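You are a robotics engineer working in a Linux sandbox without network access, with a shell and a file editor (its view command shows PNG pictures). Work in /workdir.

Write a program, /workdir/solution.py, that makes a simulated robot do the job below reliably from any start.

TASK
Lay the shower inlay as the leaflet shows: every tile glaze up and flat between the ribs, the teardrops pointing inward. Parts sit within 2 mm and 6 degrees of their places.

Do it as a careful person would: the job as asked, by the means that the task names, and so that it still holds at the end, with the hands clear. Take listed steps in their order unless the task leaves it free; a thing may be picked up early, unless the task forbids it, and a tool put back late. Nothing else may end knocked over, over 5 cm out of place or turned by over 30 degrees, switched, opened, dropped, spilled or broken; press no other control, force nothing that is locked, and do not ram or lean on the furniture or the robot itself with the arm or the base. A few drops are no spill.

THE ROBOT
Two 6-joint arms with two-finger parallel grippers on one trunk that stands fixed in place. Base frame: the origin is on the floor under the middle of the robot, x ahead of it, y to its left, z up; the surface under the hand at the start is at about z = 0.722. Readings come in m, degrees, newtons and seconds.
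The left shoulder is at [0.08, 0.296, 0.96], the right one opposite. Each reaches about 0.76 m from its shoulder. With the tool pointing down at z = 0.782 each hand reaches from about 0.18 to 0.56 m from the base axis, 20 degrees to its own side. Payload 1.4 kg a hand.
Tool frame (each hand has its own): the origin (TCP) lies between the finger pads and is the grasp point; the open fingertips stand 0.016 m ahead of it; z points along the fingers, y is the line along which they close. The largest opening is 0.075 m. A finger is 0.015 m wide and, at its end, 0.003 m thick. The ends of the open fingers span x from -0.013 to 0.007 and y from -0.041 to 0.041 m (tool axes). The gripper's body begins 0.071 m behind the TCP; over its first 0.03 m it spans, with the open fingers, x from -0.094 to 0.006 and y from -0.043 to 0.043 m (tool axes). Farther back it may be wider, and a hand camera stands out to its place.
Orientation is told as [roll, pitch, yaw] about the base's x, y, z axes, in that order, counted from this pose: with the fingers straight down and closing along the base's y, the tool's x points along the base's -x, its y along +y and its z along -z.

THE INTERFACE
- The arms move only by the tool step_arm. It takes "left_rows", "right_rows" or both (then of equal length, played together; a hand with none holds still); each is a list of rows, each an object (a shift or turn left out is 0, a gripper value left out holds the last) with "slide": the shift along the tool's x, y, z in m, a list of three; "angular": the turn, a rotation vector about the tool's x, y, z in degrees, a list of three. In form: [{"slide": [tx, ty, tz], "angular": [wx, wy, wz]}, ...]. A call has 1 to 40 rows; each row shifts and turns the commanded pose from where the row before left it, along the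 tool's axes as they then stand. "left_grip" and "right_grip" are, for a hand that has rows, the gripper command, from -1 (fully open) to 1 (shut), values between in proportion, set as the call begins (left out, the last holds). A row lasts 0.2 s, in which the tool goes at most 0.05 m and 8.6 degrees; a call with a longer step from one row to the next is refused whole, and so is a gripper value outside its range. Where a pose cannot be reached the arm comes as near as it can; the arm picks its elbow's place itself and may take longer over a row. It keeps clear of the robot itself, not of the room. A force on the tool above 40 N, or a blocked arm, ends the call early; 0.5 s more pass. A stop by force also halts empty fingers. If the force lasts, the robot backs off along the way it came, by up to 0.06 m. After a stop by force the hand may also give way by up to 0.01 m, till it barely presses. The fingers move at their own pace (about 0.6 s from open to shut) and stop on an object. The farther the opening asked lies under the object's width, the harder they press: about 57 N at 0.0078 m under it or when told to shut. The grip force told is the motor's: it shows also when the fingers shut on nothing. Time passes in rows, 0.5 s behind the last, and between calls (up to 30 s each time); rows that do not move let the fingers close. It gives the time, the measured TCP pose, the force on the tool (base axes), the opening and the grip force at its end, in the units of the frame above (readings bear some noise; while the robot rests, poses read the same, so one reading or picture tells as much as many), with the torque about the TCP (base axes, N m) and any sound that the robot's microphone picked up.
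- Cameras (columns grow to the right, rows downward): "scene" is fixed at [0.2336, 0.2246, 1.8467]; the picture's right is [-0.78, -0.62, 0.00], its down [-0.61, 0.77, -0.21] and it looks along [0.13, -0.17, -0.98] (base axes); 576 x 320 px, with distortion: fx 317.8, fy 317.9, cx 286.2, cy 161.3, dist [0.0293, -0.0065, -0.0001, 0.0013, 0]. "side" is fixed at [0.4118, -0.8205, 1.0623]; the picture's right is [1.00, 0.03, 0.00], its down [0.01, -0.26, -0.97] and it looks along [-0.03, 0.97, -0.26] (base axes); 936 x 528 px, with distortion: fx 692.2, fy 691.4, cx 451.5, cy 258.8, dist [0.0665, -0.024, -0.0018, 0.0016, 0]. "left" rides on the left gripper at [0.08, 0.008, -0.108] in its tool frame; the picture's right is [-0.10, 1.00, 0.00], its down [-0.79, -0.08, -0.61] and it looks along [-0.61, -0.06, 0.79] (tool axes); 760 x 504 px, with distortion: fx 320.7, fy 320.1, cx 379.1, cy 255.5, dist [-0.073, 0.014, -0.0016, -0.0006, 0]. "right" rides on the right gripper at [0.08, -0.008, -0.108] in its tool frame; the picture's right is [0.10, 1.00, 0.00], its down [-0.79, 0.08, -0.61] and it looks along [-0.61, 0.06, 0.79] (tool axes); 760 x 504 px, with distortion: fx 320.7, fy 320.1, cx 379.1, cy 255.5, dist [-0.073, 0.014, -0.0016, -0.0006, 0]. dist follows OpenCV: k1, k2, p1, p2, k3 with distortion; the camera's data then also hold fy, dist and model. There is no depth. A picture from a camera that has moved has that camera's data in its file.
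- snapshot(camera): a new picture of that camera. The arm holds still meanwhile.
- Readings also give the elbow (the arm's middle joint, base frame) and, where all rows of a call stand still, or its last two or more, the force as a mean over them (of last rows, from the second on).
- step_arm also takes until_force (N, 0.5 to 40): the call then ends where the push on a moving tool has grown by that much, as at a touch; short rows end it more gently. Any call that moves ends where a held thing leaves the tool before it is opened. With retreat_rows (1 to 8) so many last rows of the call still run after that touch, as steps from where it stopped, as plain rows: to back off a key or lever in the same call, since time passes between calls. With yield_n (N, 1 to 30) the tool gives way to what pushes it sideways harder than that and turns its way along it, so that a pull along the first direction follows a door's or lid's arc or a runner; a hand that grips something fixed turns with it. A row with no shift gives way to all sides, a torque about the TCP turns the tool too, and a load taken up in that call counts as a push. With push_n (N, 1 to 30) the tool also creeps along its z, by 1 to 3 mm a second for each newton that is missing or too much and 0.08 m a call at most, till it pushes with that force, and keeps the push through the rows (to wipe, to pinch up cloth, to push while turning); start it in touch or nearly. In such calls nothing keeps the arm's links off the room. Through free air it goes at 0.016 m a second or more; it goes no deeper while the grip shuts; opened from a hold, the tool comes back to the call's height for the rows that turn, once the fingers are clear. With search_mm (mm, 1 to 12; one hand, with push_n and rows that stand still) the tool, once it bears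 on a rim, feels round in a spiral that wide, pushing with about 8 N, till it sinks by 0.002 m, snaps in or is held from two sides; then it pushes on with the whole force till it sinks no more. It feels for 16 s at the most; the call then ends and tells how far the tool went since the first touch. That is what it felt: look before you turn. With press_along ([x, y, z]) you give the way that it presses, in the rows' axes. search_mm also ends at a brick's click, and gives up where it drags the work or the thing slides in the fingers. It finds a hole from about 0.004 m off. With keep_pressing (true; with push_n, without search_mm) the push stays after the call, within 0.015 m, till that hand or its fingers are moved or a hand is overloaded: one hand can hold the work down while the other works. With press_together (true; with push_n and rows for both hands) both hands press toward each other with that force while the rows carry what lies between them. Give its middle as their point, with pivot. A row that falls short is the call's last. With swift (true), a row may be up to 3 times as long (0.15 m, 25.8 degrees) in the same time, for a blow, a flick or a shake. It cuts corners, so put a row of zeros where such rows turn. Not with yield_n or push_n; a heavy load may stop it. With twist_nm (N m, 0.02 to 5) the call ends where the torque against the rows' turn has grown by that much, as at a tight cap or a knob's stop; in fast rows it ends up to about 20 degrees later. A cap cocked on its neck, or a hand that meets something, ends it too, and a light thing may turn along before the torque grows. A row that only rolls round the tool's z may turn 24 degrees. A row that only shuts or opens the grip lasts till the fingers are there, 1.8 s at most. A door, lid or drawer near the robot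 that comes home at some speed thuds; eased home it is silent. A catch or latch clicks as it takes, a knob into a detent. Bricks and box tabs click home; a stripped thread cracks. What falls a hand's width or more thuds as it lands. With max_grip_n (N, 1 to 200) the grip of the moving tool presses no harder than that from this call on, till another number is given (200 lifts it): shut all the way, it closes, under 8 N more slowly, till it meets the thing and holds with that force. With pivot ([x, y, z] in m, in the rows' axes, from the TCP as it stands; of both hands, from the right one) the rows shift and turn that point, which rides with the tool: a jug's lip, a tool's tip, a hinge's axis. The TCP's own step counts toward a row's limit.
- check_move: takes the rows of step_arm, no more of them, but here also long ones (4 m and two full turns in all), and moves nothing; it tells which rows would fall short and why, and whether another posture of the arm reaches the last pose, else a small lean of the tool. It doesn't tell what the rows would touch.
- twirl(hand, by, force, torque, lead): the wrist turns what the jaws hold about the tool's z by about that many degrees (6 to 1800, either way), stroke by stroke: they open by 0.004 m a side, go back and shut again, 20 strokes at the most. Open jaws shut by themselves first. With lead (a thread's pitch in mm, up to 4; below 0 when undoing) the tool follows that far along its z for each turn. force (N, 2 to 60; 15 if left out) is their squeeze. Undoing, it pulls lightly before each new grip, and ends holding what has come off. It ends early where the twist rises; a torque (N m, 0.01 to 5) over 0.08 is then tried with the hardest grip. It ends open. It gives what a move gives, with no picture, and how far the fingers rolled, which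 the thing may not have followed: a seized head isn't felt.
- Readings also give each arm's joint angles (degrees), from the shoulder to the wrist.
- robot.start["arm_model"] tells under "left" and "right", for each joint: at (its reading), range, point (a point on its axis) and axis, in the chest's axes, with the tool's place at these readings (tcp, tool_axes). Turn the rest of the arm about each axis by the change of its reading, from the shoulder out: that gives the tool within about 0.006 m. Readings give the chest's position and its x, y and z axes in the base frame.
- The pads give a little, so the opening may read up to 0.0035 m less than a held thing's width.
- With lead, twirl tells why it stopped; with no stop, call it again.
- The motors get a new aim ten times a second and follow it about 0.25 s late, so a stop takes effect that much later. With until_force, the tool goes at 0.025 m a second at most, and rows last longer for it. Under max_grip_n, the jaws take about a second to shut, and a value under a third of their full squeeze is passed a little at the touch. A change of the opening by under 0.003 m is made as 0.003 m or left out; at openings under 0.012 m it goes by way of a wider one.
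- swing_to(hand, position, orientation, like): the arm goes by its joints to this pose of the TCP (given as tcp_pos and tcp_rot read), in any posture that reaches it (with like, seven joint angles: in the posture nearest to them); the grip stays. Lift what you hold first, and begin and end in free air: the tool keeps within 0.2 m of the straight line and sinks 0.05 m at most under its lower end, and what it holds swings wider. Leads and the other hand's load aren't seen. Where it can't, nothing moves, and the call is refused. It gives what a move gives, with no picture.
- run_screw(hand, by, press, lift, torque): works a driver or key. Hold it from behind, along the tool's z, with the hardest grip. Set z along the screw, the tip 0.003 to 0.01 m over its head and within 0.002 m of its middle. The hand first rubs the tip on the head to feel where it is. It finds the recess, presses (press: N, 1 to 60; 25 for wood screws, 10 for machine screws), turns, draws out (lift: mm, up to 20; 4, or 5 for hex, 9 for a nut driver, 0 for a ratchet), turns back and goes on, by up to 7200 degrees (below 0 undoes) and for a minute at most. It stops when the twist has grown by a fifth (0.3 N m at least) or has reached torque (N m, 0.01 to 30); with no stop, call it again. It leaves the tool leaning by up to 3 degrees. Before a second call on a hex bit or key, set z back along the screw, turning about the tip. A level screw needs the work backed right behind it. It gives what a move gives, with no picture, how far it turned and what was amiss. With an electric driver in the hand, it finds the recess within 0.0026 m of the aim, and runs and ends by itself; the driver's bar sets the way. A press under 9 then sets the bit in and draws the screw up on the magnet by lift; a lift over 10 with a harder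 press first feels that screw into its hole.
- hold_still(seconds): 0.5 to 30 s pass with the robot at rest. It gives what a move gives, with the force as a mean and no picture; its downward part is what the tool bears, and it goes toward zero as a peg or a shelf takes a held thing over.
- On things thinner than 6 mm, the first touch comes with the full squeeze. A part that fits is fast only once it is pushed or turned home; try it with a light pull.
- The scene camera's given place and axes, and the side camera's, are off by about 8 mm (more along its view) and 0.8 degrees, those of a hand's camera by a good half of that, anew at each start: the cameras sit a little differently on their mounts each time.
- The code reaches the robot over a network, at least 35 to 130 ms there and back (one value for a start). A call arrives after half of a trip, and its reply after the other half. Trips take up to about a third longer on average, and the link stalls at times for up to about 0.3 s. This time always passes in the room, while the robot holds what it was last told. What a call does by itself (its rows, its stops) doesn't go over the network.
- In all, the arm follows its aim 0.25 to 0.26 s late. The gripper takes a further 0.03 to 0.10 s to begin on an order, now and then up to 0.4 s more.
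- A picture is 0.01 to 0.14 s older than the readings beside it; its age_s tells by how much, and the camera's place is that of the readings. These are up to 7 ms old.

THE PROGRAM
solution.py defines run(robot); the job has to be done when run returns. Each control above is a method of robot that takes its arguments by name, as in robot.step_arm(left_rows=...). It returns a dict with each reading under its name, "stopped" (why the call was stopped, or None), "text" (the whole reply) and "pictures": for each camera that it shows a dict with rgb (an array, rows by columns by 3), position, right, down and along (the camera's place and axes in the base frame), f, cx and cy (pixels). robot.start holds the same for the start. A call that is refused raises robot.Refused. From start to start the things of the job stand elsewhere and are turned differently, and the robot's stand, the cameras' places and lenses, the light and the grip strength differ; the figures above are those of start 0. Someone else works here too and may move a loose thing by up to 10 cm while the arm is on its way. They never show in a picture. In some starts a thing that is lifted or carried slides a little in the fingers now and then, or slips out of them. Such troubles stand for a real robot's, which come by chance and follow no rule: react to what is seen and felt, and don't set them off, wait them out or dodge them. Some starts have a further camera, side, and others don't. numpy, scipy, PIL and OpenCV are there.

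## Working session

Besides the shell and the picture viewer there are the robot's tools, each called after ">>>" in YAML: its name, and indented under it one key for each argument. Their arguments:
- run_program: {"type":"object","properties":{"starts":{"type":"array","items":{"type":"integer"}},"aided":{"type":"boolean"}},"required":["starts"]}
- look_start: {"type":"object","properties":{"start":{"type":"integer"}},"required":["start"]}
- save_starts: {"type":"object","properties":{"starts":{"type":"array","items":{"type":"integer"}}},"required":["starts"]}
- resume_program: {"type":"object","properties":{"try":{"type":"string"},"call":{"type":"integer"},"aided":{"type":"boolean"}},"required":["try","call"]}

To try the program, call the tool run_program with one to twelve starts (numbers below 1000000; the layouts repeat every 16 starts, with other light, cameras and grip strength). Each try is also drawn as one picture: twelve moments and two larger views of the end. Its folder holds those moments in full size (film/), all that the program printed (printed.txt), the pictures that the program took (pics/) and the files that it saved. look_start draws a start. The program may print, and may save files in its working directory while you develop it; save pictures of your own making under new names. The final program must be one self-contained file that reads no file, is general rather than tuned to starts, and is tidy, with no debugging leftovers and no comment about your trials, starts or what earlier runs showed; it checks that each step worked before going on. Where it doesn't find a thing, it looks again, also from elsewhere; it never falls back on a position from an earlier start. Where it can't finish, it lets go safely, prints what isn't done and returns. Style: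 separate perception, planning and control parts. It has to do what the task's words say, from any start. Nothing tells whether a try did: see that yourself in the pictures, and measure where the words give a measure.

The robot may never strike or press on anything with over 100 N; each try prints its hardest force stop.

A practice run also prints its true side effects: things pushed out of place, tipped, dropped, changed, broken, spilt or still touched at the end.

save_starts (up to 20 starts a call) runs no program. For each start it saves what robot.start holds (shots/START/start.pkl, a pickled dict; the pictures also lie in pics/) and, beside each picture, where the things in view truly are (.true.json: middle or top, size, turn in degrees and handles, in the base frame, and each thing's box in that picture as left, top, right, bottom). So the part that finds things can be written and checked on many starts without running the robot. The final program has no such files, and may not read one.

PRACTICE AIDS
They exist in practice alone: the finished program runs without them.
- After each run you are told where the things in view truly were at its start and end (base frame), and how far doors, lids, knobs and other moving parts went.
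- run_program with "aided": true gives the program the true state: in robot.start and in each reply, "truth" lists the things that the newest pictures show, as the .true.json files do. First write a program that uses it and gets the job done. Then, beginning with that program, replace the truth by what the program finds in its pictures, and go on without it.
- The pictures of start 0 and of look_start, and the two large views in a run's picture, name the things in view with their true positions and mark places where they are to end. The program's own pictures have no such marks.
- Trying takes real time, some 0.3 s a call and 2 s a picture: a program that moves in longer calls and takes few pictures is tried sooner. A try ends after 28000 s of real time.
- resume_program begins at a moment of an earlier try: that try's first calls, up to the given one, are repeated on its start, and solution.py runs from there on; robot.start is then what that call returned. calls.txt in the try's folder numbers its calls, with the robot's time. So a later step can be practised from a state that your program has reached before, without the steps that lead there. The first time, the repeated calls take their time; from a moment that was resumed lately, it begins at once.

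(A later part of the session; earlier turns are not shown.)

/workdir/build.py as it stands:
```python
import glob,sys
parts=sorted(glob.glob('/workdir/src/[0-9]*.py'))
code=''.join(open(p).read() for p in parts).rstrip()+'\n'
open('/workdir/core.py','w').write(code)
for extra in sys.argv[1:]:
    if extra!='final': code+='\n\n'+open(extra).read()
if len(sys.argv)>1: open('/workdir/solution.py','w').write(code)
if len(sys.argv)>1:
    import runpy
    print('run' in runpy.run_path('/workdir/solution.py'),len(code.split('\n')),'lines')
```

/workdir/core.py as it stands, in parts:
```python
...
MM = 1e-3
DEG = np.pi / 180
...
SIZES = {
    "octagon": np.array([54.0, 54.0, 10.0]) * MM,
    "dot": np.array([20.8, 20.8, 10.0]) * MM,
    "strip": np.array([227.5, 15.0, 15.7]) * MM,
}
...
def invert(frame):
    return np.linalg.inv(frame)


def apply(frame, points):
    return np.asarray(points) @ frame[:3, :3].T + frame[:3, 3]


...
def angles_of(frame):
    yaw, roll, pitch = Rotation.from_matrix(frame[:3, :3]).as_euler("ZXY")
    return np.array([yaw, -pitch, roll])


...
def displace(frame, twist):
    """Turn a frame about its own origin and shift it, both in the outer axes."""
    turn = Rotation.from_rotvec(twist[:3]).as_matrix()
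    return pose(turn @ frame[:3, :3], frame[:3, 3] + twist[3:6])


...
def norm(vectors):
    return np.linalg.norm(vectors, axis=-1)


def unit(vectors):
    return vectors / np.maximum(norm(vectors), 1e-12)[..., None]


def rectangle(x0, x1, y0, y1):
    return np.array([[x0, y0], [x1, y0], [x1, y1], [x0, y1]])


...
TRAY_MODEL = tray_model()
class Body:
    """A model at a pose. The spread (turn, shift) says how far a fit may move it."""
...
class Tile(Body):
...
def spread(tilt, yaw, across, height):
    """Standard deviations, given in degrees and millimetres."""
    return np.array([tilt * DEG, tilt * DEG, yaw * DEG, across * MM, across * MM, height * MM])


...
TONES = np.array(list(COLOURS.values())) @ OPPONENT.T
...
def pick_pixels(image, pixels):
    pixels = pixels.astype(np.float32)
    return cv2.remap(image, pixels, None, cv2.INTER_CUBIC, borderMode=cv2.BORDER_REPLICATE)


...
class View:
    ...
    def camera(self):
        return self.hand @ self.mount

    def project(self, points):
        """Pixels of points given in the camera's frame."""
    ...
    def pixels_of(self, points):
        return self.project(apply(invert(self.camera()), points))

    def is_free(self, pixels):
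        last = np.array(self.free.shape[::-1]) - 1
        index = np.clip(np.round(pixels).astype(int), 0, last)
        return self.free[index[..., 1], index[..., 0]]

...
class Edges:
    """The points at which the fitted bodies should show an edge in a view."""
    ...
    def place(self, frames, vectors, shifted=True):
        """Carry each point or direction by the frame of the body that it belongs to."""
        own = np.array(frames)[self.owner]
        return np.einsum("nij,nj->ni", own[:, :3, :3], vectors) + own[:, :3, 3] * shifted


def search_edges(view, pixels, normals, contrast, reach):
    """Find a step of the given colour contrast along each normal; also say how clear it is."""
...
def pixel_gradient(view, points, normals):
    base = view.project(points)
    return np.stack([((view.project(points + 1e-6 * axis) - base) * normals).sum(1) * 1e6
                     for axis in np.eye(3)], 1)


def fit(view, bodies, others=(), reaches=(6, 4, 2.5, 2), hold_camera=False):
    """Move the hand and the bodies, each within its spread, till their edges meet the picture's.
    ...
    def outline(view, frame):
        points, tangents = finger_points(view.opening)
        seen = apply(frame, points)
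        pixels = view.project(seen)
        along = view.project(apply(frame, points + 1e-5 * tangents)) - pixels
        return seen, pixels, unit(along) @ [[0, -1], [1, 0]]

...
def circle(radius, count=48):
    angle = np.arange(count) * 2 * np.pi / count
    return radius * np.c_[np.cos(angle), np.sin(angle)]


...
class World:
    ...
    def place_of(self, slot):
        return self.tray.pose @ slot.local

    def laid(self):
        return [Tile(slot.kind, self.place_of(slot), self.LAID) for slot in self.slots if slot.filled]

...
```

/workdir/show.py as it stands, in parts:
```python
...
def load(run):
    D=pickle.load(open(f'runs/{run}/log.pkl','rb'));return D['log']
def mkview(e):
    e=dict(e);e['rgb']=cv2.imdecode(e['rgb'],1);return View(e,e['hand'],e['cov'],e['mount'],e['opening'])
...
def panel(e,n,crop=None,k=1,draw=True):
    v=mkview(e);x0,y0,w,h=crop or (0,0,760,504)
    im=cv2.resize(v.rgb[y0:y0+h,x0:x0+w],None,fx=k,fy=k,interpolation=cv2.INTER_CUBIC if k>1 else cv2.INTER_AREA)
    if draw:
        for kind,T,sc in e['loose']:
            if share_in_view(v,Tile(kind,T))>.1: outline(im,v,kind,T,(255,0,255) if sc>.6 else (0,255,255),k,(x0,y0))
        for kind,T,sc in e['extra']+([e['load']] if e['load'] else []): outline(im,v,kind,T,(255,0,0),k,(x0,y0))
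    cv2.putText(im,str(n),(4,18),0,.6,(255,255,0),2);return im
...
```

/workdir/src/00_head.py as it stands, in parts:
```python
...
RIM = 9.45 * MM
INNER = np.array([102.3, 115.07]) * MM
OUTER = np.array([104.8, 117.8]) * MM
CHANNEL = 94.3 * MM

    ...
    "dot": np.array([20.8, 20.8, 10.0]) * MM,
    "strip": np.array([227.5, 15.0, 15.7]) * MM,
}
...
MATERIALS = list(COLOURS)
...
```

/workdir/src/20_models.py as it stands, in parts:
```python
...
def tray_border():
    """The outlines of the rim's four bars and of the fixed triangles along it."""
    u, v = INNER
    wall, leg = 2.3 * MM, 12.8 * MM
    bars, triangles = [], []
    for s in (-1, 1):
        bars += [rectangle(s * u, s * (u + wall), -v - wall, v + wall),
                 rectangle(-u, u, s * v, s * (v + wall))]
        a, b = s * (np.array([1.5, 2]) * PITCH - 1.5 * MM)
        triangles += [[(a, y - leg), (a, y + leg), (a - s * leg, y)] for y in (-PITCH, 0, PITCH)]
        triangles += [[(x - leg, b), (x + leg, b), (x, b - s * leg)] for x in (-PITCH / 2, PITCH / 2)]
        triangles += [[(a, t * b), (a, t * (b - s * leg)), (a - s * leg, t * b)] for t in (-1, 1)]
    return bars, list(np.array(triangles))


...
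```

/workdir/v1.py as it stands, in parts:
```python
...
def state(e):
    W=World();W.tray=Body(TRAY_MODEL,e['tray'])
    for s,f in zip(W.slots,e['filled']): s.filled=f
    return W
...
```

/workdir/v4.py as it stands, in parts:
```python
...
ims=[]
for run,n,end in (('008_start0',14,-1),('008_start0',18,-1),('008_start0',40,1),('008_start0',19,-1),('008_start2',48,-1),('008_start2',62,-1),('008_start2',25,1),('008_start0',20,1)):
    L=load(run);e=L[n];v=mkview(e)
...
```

View /workdir/tmp/v.png

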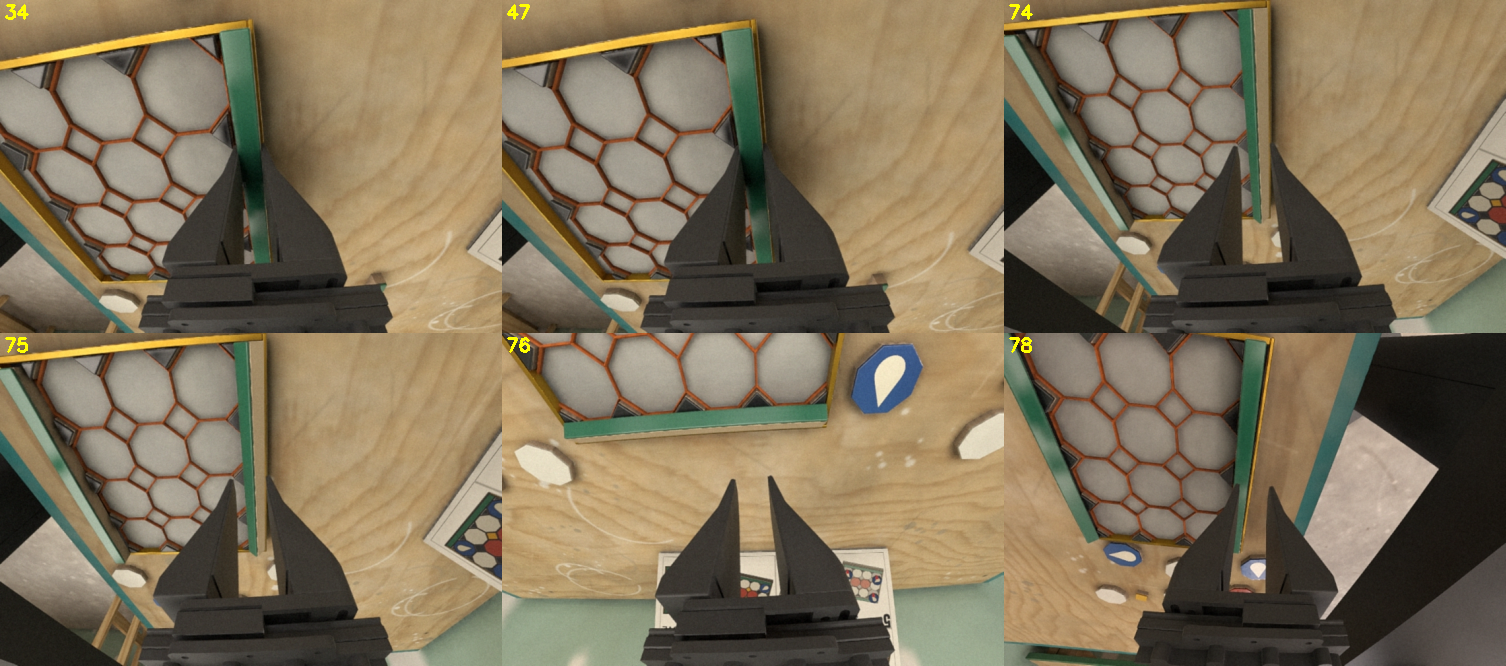

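```bash
cd /workdir && cat > w2.py <<'EOF'
from show import *
L=load('011_start2');ims=[]
for n,crop in ((74,(330,0,110,110)),(74,(330,250,110,110)),(76,(70,90,110,110)),(76,(420,60,110,110)),(78,(330,0,110,110)),(78,(90,230,110,110)),(47,(320,10,110,110)),(23,(320,0,110,110))):
    ims.append(panel(L[n],n,crop,3.5,False))
cv2.imwrite('tmp/v.png',np.vstack([np.hstack(ims[:4]),np.hstack(ims[4:])])[...,::-1])
EOF
python w2.py
```

```text
(no output)
```

View /workdir/tmp/v.png

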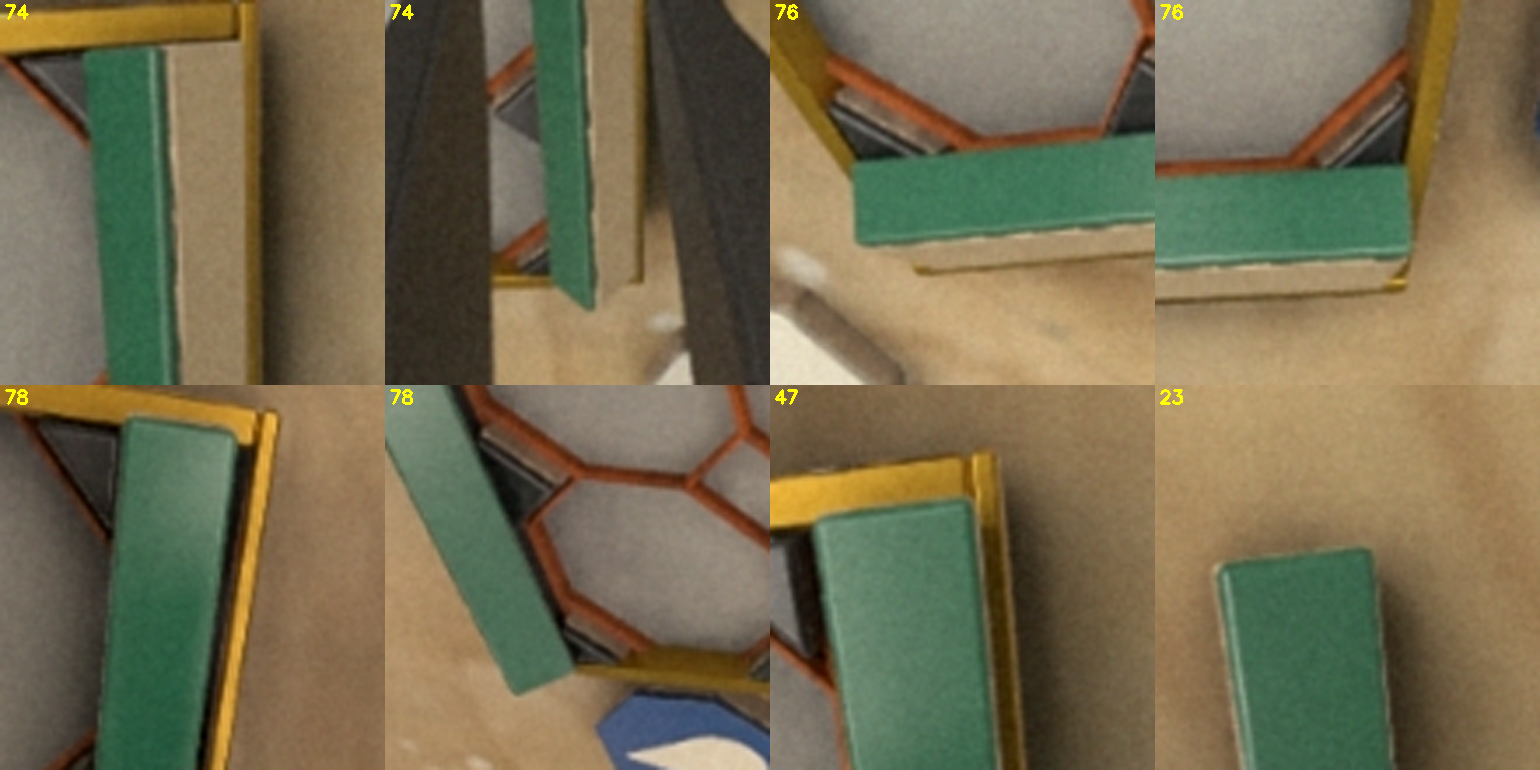

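```bash
cd /workdir && cat > w3.py <<'EOF'
from show import *
L=load('011_start2');C=[]
for n,e in enumerate(L[:50]):
    v=mkview(e)
    for su in(1,-1):
        for vv in(-.105,0,.105):
            if su>0 and n>23: continue
            p=apply(e['tray'],[su*.098,vv,0]);px=v.pixels_of(p[None])[0]
            if 50<px[0]<710 and 45<px[1]<450 and v.is_free(px[None])[0]:
                c=apply(invert(e['tray']),v.camera()[:3,3])-[su*.098,vv,0]
                C.append((norm(c),n,su,vv,px,c*[su,1,1]))
C.sort(key=lambda c:c[0]);ims=[];used=set()
for d,n,su,vv,px,c in C:
    key=(n//4,su,vv)
    if key in used: continue
    used.add(key);print(n,su,vv,c/MM)
    ims.append(panel(L[n],n,(int(px[0])-45,int(px[1])-45,90,90),4.2,False))
    if len(ims)==8: break
cv2.imwrite('tmp/v.png',np.vstack([np.hstack(ims[:4]),np.hstack(ims[4:])])[...,::-1])
EOF
python w3.py
```

```text
2 -1 -0.105 [-88.75  39.85 190.25]
2 -1 0 [-88.75 -65.15 190.25]
0 1 0 [-93.96  19.87 200.42]
0 1 -0.105 [-93.96 124.87 200.42]
1 1 0.105 [-147.14 -107.74  195.23]
34 -1 0 [-200.92  109.8   138.06]
47 -1 0 [-200.82  110.12  138.06]
29 -1 0 [-199.11  115.05  138.97]
```

View /workdir/tmp/v.png

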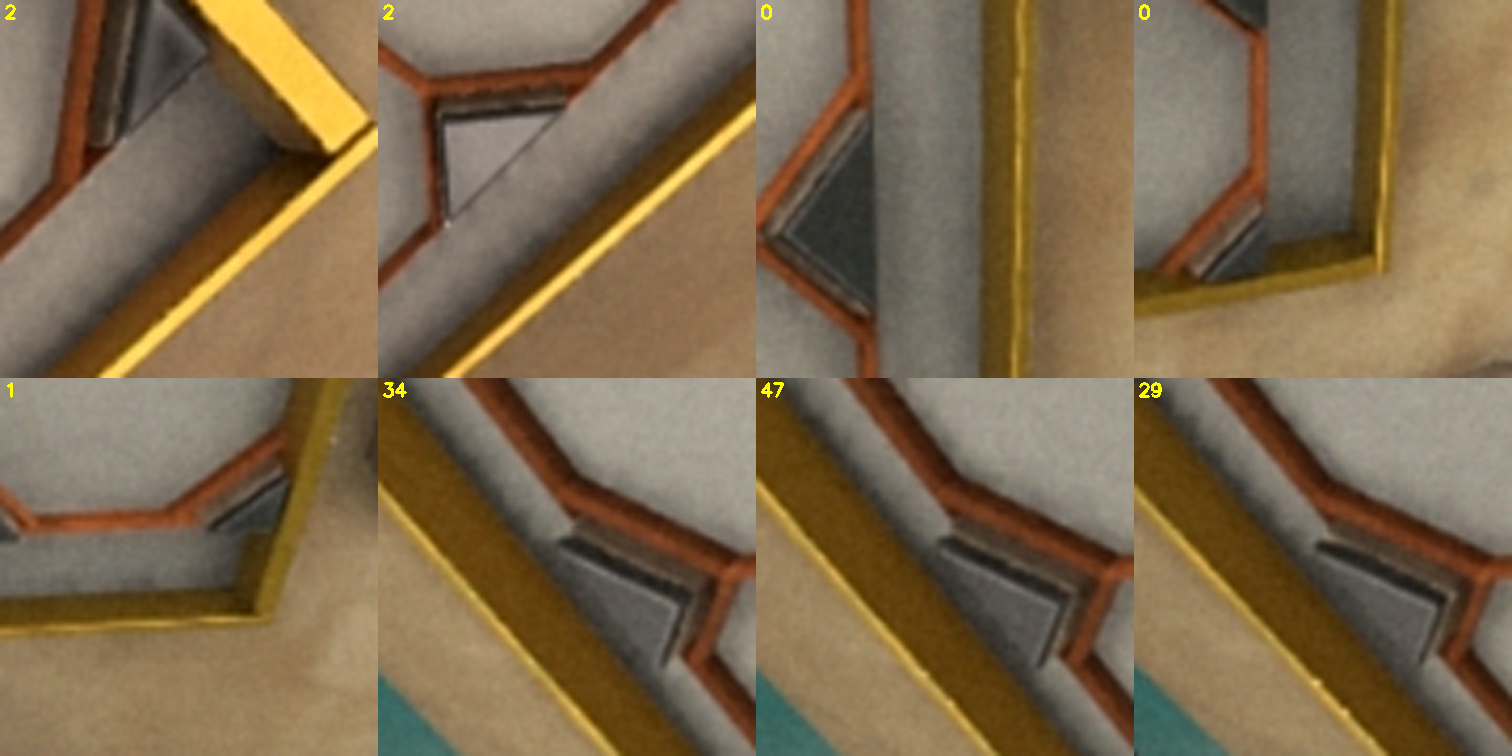

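```bash
cd /workdir && cat > w4.py <<'EOF'
from show import *
from v1 import state
from scipy.optimize import least_squares
def measure(v,t,others):
    t=Tile(t.kind,t.pose,spread(3,3,3,3))
    fit(v,[t],others,reaches=(6,4,2.5,2),hold_camera=True)
    if t.score<.6 or t.seen<20: return None
    edges=Edges(v,[t],others);frames=[invert(v.camera())@t.pose]
    local=edges.place(invert(frames),edges.points);points=edges.points;pixels=v.project(points)
    normals=unit(v.project(points+1e-5*edges.tangents)-pixels)@[[0,1],[-1,0]];normals*=np.sign((normals*edges.outward).sum(1))[:,None]
    inside=pick_pixels(v.tones,(pixels-3.5*normals)[:,None])[:,0]
    found,cl=search_edges(v,pixels,normals,inside-TONES[edges.outside],2)
    return v,local,found,normals,cl
def solve(M,T0,name):
    L0,W0,H0=SIZES['strip']
    def res(p,detail=False):
        T=displace(T0,np.r_[0,0,p[0]*DEG,p[1]*MM,p[2]*MM,0]);R=[]
        for v,local,found,normals,cl in M:
            q=local.copy();top=q[:,2]>H0-1e-4
            q[:,0]*=1+p[3]*MM/L0;q[:,1]*=1+p[4]*MM/W0;q[:,2]+=p[5]*MM-(~top)*p[6]*MM
            R.append((((found-v.pixels_of(apply(T,q)))*normals).sum(1)-p[7])*np.sqrt(cl))
        return np.r_[np.concatenate(R),p[6]/3,p[7]/.3]
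    s=least_squares(res,np.zeros(8),loss='cauchy',f_scale=.6);p=s.x;sd=np.sqrt(np.diag(np.linalg.inv(s.jac.T@s.jac)))
    print(name,len(M),'L,W,H,band,px',np.r_[L0/MM+p[3],W0/MM+p[4],H0/MM+p[5],1.7+p[6],p[7]],'sd',sd[3:],'rms',np.median(np.abs(s.fun)).round(2),'xy',apply(invert(T0),T0[:3,3]+[p[1]*MM,p[2]*MM,0])/MM,p[0].round(2))
def refit(e):
    v=mkview(e);W=state(e);v.covariance=np.diag(np.r_[[1*DEG]*3,[4*MM]*3]**2)
    tiles=[Tile(k,T,spread(.1,1,.7,.1)) for k,T,sc in e['loose'] if k!='green' and sc>.7]
    tray=Body(TRAY_MODEL,e['tray']);fit(v,[tray]+tiles,[Tile(k,T) for k,T,sc in e['loose'] if k=='green']+W.laid(),reaches=(4,2.5,2,2))
    return v,tray
if __name__=='__main__':
  for run,last in(('011_start2',24),('011_start5',14),('011_start8',60),('008_start0',17)):
    L=load(run);G={}
    for e in L[:last]:
        if e['load']: continue
        S=[(k,T) for k,T,sc in e['loose'] if k=='green' and sc>.6]
        if not S: continue
        v,tray=refit(e)
        if tray.seen<150: continue
        for k,T in S:
            key=min(G,key=lambda g:norm(G[g][0][:2,3]-T[:2,3]),default=None)
            if key is None or norm(G[key][0][:2,3]-T[:2,3])>.008: key=len(G);G[key]=(T,[])
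            m=measure(v,Tile(k,G[key][0]),[tray])
            if m: G[key][1].append(m)
    for T,M in G.values():
        if len(M)>2: solve(M,T,run)
  L=load('011_start2');W=state(L[-1]);T=W.place_of(W.slots[1]);M=[]
  for e in L[74:]:
    v,tray=refit(e);m=measure(v,Tile('green',T),[tray])
    if m: M.append(m)
  solve(M,T,'seated')
EOF
python w4.py
```

```text
011_start2 9 L,W,H,band,px [225.53  14.5   16.41   2.45  -0.33] sd [0.64 0.52 0.29 0.57 0.35] rms 0.22 xy [1.33 1.15 0.  ] -0.12
011_start2 12 L,W,H,band,px [226.82  14.19  15.88   1.84  -0.06] sd [0.4  0.12 0.12 0.2  0.11] rms 0.24 xy [-0.4   0.17  0.  ] 0.0
011_start5 8 L,W,H,band,px [232.68  14.47  15.48   2.21  -0.14] sd [1.56 0.14 0.2  0.36 0.19] rms 0.33 xy [2.38 0.3  0.  ] -0.17
011_start8 6 L,W,H,band,px [224.07  14.02  15.61   2.09  -0.02] sd [0.45 0.18 0.17 0.26 0.17] rms 0.19 xy [-1.42  0.33  0.  ] -0.04
011_start8 3 L,W,H,band,px [222.76  14.39  16.02   1.25  -0.1 ] sd [3.98 1.47 0.77 1.12 0.23] rms 0.1 xy [0.96 0.74 0.  ] 0.12
008_start0 11 L,W,H,band,px [225.58  14.39  16.38   2.47  -0.38] sd [0.44 0.14 0.15 0.28 0.13] rms 0.26 xy [-0.99 -0.29  0.  ] 0.01
008_start0 7 L,W,H,band,px [225.96  14.23  16.21   1.68  -0.01] sd [0.53 0.38 0.24 0.35 0.18] rms 0.23 xy [0.38 0.2  0.  ] 0.01
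seated 4 L,W,H,band,px [222.96   7.34  18.07  -4.85   7.68] sd [0.55 0.53 0.12 0.38 0.33] rms 0.13 xy [-0.7  -1.54  0.  ] -1.07
```

```bash
cd /workdir && cat > w5.py <<'EOF'
from w4 import *
from v1 import dots
L=load('011_start2')
for n in list(range(26,48))+list(range(56,74)):
    e=L[n]
    if not e['load']: continue
    T=invert(e['tray'])@e['load'][1];s=np.sign(invert(invert(e['hand'])@e['load'][1])[0,3])
    print(n,'near end',apply(T,[s*.113,0,0])/MM,'far end',apply(T,[-s*.113,0,0])/MM,'roll',np.degrees(np.arcsin(T[0,2])).round(1),'tip',apply(invert(e['tray']),e['hand'][:3,3])/MM) if n in(28,31,33,34,41,44,46,47) or n>62 else 0
W=state(L[-1]);T=W.place_of(W.slots[1]);ims=[]
for n in range(74,80):
    e=L[n];v,tray=refit(e);t=Tile('green',T,spread(3,3,3,3));res=fit(v,[t],[tray],reaches=(6,4,2.5,2),hold_camera=True)
    E=invert(e['tray'])@t.pose;print(n,round(t.score,2),t.seen,apply(E,[0,0,.0157])/MM,angles_of(E)/DEG,apply(invert(e['tray']),v.camera()[:3,3])/MM)
EOF
python w5.py
```

```text
28 near end [ 93.13 109.7    6.5 ] far end [  93.87 -115.78   21.79] roll -0.2 tip [93.81 47.35 20.7 ]
31 near end [ 94.14 112.59   6.35] far end [  94.11 -112.92   21.18] roll -0.1 tip [94.64 49.87 20.28]
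33 near end [ 95.79 113.56   6.63] far end [  94.49 -112.43    5.3 ] roll -0.4 tip [95.83 50.16 15.71]
34 near end [ 95.78 113.51   6.57] far end [  94.44 -112.49    5.07] roll -0.6 tip [95.78 50.1  15.55]
41 near end [ 93.53 109.92   6.89] far end [  94.49 -115.58   21.77] roll 0.1 tip [94.37 47.61 20.93]
44 near end [ 94.05 112.57   5.41] far end [  93.91 -112.94   20.22] roll 0.3 tip [94.6  49.96 19.42]
46 near end [ 95.15 113.59   5.53] far end [  95.27 -112.4     6.56] roll -0.3 tip [95.59 50.29 15.85]
47 near end [ 95.11 113.43   5.15] far end [  95.19 -112.56    6.59] roll -0.3 tip [95.54 50.15 15.68]
63 near end [ -94.   -112.42    4.81] far end [-93.43 112.95  21.61] roll -0.1 tip [-93.47 -53.21  22.32]
64 near end [ -93.95 -112.43    5.  ] far end [-93.37 112.96  21.58] roll -0.1 tip [-93.43 -53.18  22.38]
65 near end [ -94.52 -113.49    3.37] far end [-95.73 111.7   22.42] roll -0.1 tip [-94.35 -54.64  21.98]
66 near end [ -94.33 -113.26    3.69] far end [-95.32 111.97  22.34] roll -0.1 tip [-94.13 -54.35  22.11]
67 near end [ -94.32 -113.26    3.71] far end [-95.35 111.97  22.3 ] roll -0.1 tip [-94.13 -54.35  22.1 ]
68 near end [ -92.19 -115.47   11.67] far end [-92.37 110.14  -1.6 ] roll -0.6 tip [-91.39 -53.15  16.4 ]
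69 near end [ -92.7  -114.      7.81] far end [-92.65 111.94   2.47] roll -0.5 tip [-91.96 -52.61  15.21]
70 near end [ -94.25 -110.26   -1.77] far end [-91.69 115.48   8.79] roll -0.6 tip [-92.11 -52.02  12.71]
71 near end [ -93.51 -112.23    3.02] far end [-92.6  113.76   2.14] roll 0.5 tip [-92.05 -52.23  12.96]
72 near end [ -94.15 -111.37   -0.18] far end [-92.35 114.56   4.89] roll 0.3 tip [-92.07 -52.25  12.96]
73 near end [ -93.66 -112.42    2.53] far end [-92.99 113.57   1.26] roll 0.4 tip [-92.06 -52.39  13.16]
74 0.94 235 [-99.47   0.21  16.17] [90.42 -2.1  -8.78] [ 92.72 111.7  193.74]
75 0.94 233 [-99.53   0.64  16.08] [90.81 -2.43 -9.06] [ 92.7  111.72 193.71]
76 0.0 0 [-94.3  -0.   15.7] [90. -0.  0.] [  8.89  54.57 182.44]
77 0.61 180 [-94.3   -1.31  15.35] [89.84 -0.63 -0.02] [ -90.54 -112.04  192.59]
78 0.62 179 [-93.78  -1.15  20.56] [89.98 -3.42  0.27] [ -90.52 -111.73  192.25]
79 0.53 258 [-93.88   5.31  21.76] [ 86.94 -14.57  -2.34] [-142.61  -59.77  191.35]
```

```bash
cd /workdir && cat > w6.py <<'EOF'
from w4 import *
L=load('011_start2');W=state(L[-1]);T=W.place_of(W.slots[1]);ims=[]
for n,vv in ((74,-.105),(74,0),(77,-.105),(78,-.105),(79,-.1),(79,0),(79,.1),(68,-.105)):
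    e=L[n];v,tray=refit(e);p=v.pixels_of(apply(e['tray'],[[-.094,vv,.012]]))[0].astype(int)
    crop=(max(p[0]-45,0),max(p[1]-45,0),90,90);im=panel(e,n,crop,4.2,False);outline(im,v,'green',T,(255,0,255),4.2,crop[:2]);ims.append(im)
cv2.imwrite('tmp/v.png',np.vstack([np.hstack(ims[:4]),np.hstack(ims[4:])])[...,::-1])
EOF
python w6.py
```

```text
(no output)
```

View /workdir/tmp/v.png

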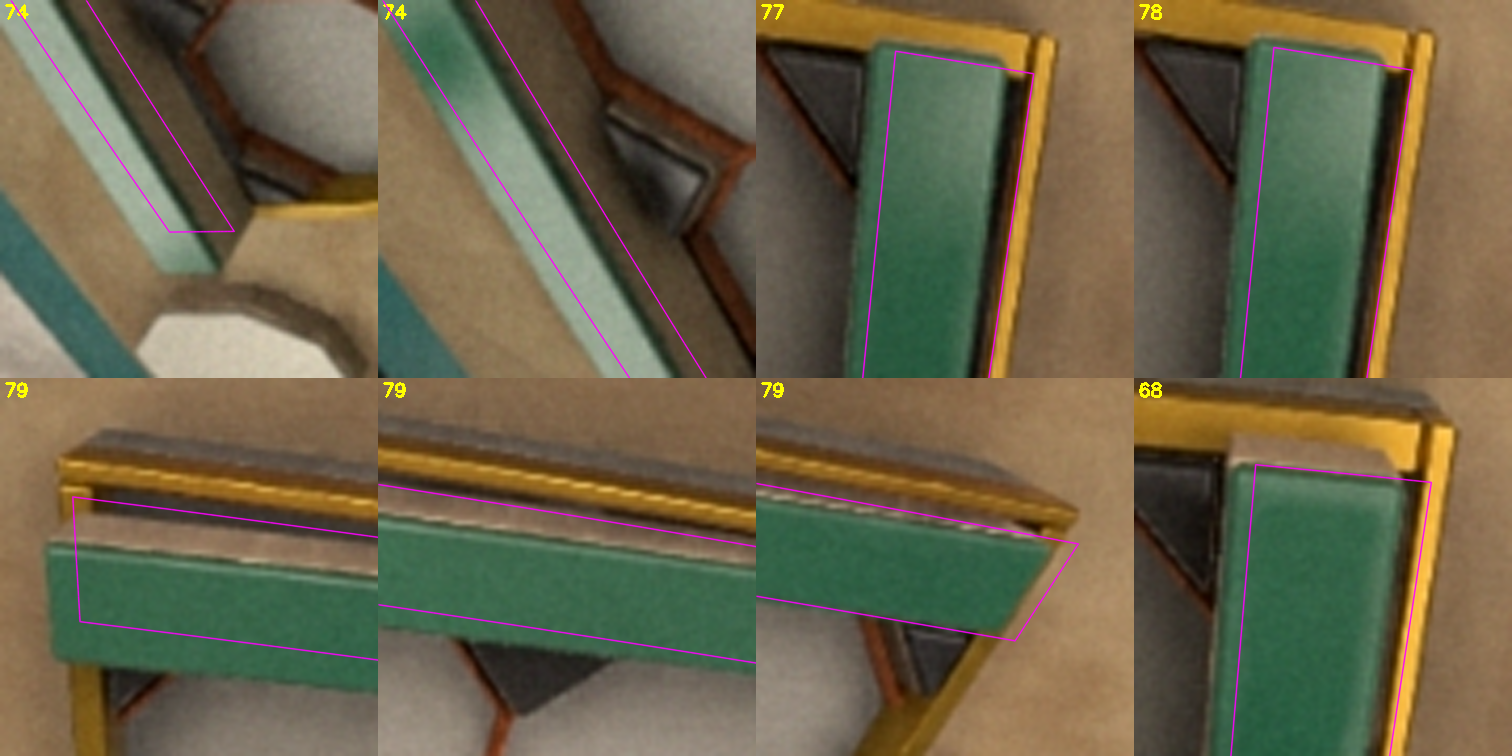

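```bash
cd /workdir && cat > w7.py <<'EOF'
from w4 import *
runs=(('011_start2',23),('011_start5',13),('011_start8',9),('008_start0',17),('008_start2',17))
V=[]
for run,last in runs:
    for e in load(run)[:last]:
        if e['load']: continue
        v,tray=refit(e)
        if tray.seen>200 and tray.score>.7: V.append((v,e['tray']))
print(len(V));pickle.dump([(v.rgb,v.camera(),v.focal,v.centre,v.distortion,T) for v,T in V],open('tmp/epi.pkl','wb'))
us=np.arange(-25,20,.1)*MM;S=np.arange(-1.0,1.2,.02);out=[]
for name,axis,sg,base,alongs in(('u+',0,1,.1023,np.r_[-.093:-.077:.003,-.036:-.02:.003,.02:.036:.003,.077:.093:.003]),('u-',0,-1,.1023,np.r_[-.093:-.077:.003,-.036:-.02:.003,.02:.036:.003,.077:.093:.003]),('v+',1,1,.115,np.r_[-.064:-.05:.003,-.007:.007:.003,.05:.064:.003]),('v-',1,-1,.115,np.r_[-.064:-.05:.003,-.007:.007:.003,.05:.064:.003])):
    A=np.zeros((len(S),len(us),3));N=np.zeros((len(S),len(us),1))
    for v,T in V:
        c=apply(invert(T),v.camera()[:3,3])
        for a in alongs:
            P=np.zeros((len(us),3));P[:,axis]=sg*(base+us);P[:,1-axis]=a;P[:,2]=.005
            d=norm(P[250]-c)
            if d>.36: continue
            s=(base-sg*c[axis])/(c[2]-.005);px=v.pixels_of(apply(T,P));ok=v.is_free(px)
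            if ok.mean()<.99: continue
            rgb=pick_pixels(v.rgb,px[:,None])[:,0].astype(float);rgb*=130/max(np.median(v.rgb),1)
            w=np.exp(-.5*((S-s)/.025)**2)[:,None,None]/d**6;A+=w*rgb;N+=w
    im=np.clip(A/np.maximum(N,1),0,255).astype(np.uint8);im=cv2.resize(im,(675,440),interpolation=cv2.INTER_LINEAR)
    for u in range(-25,20,5): cv2.line(im,(int((u+25)*15),0),(int((u+25)*15),10),(255,255,255),1);cv2.putText(im,f'{base/MM+u:.1f}',(int((u+25)*15),22),0,.4,(255,255,255),1)
    for s in(-.8,-.4,0,.4,.8): cv2.line(im,(0,int((s+1)*200)),(12,int((s+1)*200)),(255,255,255),1);cv2.putText(im,f'{s}',(14,int((s+1)*200)),0,.4,(255,255,255),1)
    cv2.putText(im,name,(600,60),0,.8,(255,255,0),2);out.append(im)
cv2.imwrite('tmp/v.png',np.vstack([np.hstack(out[:2]),np.hstack(out[2:])])[...,::-1])
EOF
python w7.py
```

```text
54
```

View /workdir/tmp/v.png

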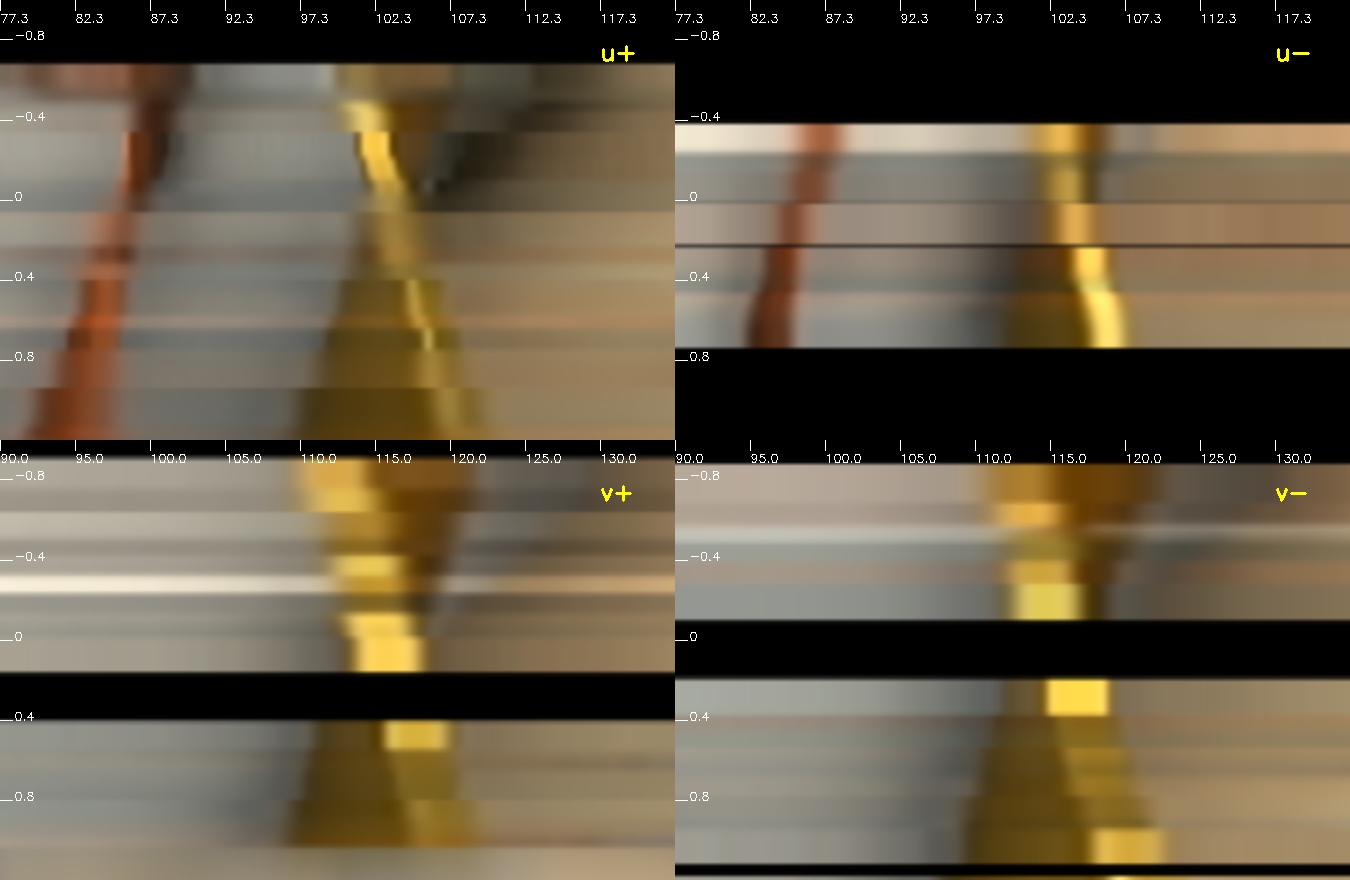

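```bash
cd /workdir && python - <<'EOF'
import re
p='src/00_head.py';s=open(p).read()
s=s.replace("INNER = np.array([102.3, 115.07]) * MM","INNER = np.array([101.9, 113.4]) * MM")
s=s.replace("OUTER = np.array([104.8, 117.8]) * MM","OUTER = np.array([104.5, 117.7]) * MM")
s=s.replace("CHANNEL = 94.3 * MM","CHANNEL = 94.1 * MM")
s=s.replace("[227.5, 15.0, 15.7]","[225.2, 14.2, 16.0]")
open(p,'w').write(s)
p='src/20_models.py';s=open(p).read()
s=s.replace("""    u, v = INNER
    wall, leg = 2.3 * MM, 12.8 * MM
""","""    (u, v), (wide, long), leg = INNER, OUTER, 12.8 * MM
""")
s=s.replace("""        bars += [rectangle(s * u, s * (u + wall), -v - wall, v + wall),
                 rectangle(-u, u, s * v, s * (v + wall))]""","""        bars += [rectangle(s * u, s * wide, -long, long), rectangle(-u, u, s * v, s * long)]""")
open(p,'w').write(s)
EOF
python build.py && cat > w8.py <<'EOF'
from w4 import *
from collections import defaultdict
runs=(('011_start2',23),('011_start5',13),('011_start8',9),('008_start0',17),('008_start2',17))
G=defaultdict(list);sc=[]
for run,last in runs:
    for e in load(run)[:last]:
        if e['load']: continue
        v=mkview(e);v.covariance=np.diag(np.r_[[2*DEG]*3,[8*MM]*3]**2);tray=Body(TRAY_MODEL,e['tray'])
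        res=fit(v,[tray],reaches=(4,2.5,2,2,2,2))
        if tray.seen<300 or tray.score<.7 or norm(v.camera()[:3,3]-e['tray'][:3,3])>.33: continue
        sc.append(tray.score)
        edges,pix,miss,cl=res;F=invert(v.camera())@tray.pose
        loc=apply(invert(F),edges.points);tan=edges.tangents@F[:3,:3]
        nrm=unit(v.project(edges.points+1e-5*edges.tangents)-v.project(edges.points))@[[0,1],[-1,0]];nrm*=np.sign((nrm*edges.outward).sum(1))[:,None]
        g=pixel_gradient(v,edges.points,nrm)@F[:3,:3]*MM
        for p,t,gg,m,c,ins,out in zip(loc,tan,g,miss,cl,edges.inside,edges.outside):
            if abs(t[2])>.1 or c<.5: continue
            if MATERIALS[ins]=='brass':
                ax=0 if abs(t[1])>.9 else 1
                key=('bar','uv'[ax],round(abs(p[ax])/MM*2)/2 if 0 else ('in' if abs(p[ax])<(INNER[ax]+OUTER[ax])/2 else 'out'),round(p[2]/RIM),MATERIALS[out]);G[key].append((gg[ax]*np.sign(p[ax]),gg[2],m))
            elif abs(t[1])>.9 and abs(p[0])>.08:
                key=('longrib',int(np.round((abs(p[0])-.0855)/.000885)),int(round(p[2]/MM)));G[key].append((gg[0]*np.sign(p[0]),gg[2],m))
            else:
                key=('rib',int(round(p[2]/MM)));G[key].append((np.hypot(gg[0],gg[1]),gg[2],m))
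print(len(sc),np.mean(sc))
for k in sorted(G,key=str):
    A=np.array(G[k])
    if len(A)<60: continue
    s=least_squares(lambda x:A[:,:2]@x-A[:,2],[0,0],loss='cauchy',f_scale=.4);sd=np.sqrt(np.diag(np.linalg.inv(s.jac.T@s.jac)))*.4
    print(k,len(A),'d',s.x,'sd',sd,'mean miss',np.median(A[:,2]).round(2),'rms',np.median(np.abs(s.fun)).round(2))
EOF
python w8.py
```

```text
23 0.9238337760932278
('bar', 'u', 'in', 0, 'board') 2310 d [-0.1   0.63] sd [0.03 0.04] mean miss -0.42 rms 0.17
('bar', 'u', 'in', 1, 'board') 313 d [ 0.01 -0.03] sd [0.03 0.14] mean miss -0.06 rms 0.1
('bar', 'u', 'out', 1, 'wood') 2519 d [ 1.03 -0.94] sd [0.04 0.05] mean miss 0.17 rms 0.48
('bar', 'v', 'in', 0, 'board') 1078 d [-0.32  0.66] sd [0.03 0.05] mean miss -0.17 rms 0.09
('bar', 'v', 'out', 0, 'board') 62 d [-19581.27 -25840.46] sd [127853.72 168723.92] mean miss -0.24 rms 0.14
('bar', 'v', 'out', 1, 'wood') 2591 d [ 0.16 -0.54] sd [0.03 0.04] mean miss -0.36 rms 0.18
('longrib', -1, 0) 1024 d [ 0.05 -0.25] sd [0.03 0.05] mean miss 0.13 rms 0.1
('longrib', -1, 3) 195 d [0.1  0.46] sd [0.05 0.15] mean miss 0.1 rms 0.22
('longrib', 0, 4) 482 d [ 0.07 -0.12] sd [0.06 0.07] mean miss -0.04 rms 0.06
('longrib', 1, 0) 222 d [0.03 0.33] sd [0.04 0.15] mean miss -0.13 rms 0.11
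('longrib', 1, 3) 898 d [-0.05 -0.11] sd [0.08 0.18] mean miss -0.16 rms 0.17
('rib', 0) 11290 d [ 0.01 -0.04] sd [0.   0.01] mean miss 0.04 rms 0.08
('rib', 3) 8919 d [ 0.04 -0.09] sd [0.   0.02] mean miss 0.04 rms 0.09
('rib', 4) 2026 d [-0.    0.13] sd [0.03 0.04] mean miss 0.13 rms 0.12
```

```bash
cd /workdir && cat >> w8.py <<'EOF'
im=np.full((500,1200,3),255,np.uint8)
for j,k in enumerate((('bar','u','out',1,'wood'),('bar','u','in',0,'board'),('bar','v','out',1,'wood'))):
    A=np.array(G[k]);s=A[:,1]/A[:,0];d=A[:,2]/A[:,0]
    for a,b in zip(s,d): cv2.circle(im,(int(400*j+100+a*200),int(250-b*100)),1,(0,0,0),-1)
    cv2.line(im,(400*j,250),(400*j+390,250),(0,0,255));cv2.line(im,(400*j+100,50),(400*j+100,450),(0,0,255));cv2.line(im,(400*j+300,150),(400*j+300,350),(255,0,0))
cv2.imwrite('tmp/v.png',im)
EOF
python w8.py >/dev/null
```

```text
(no output)
```

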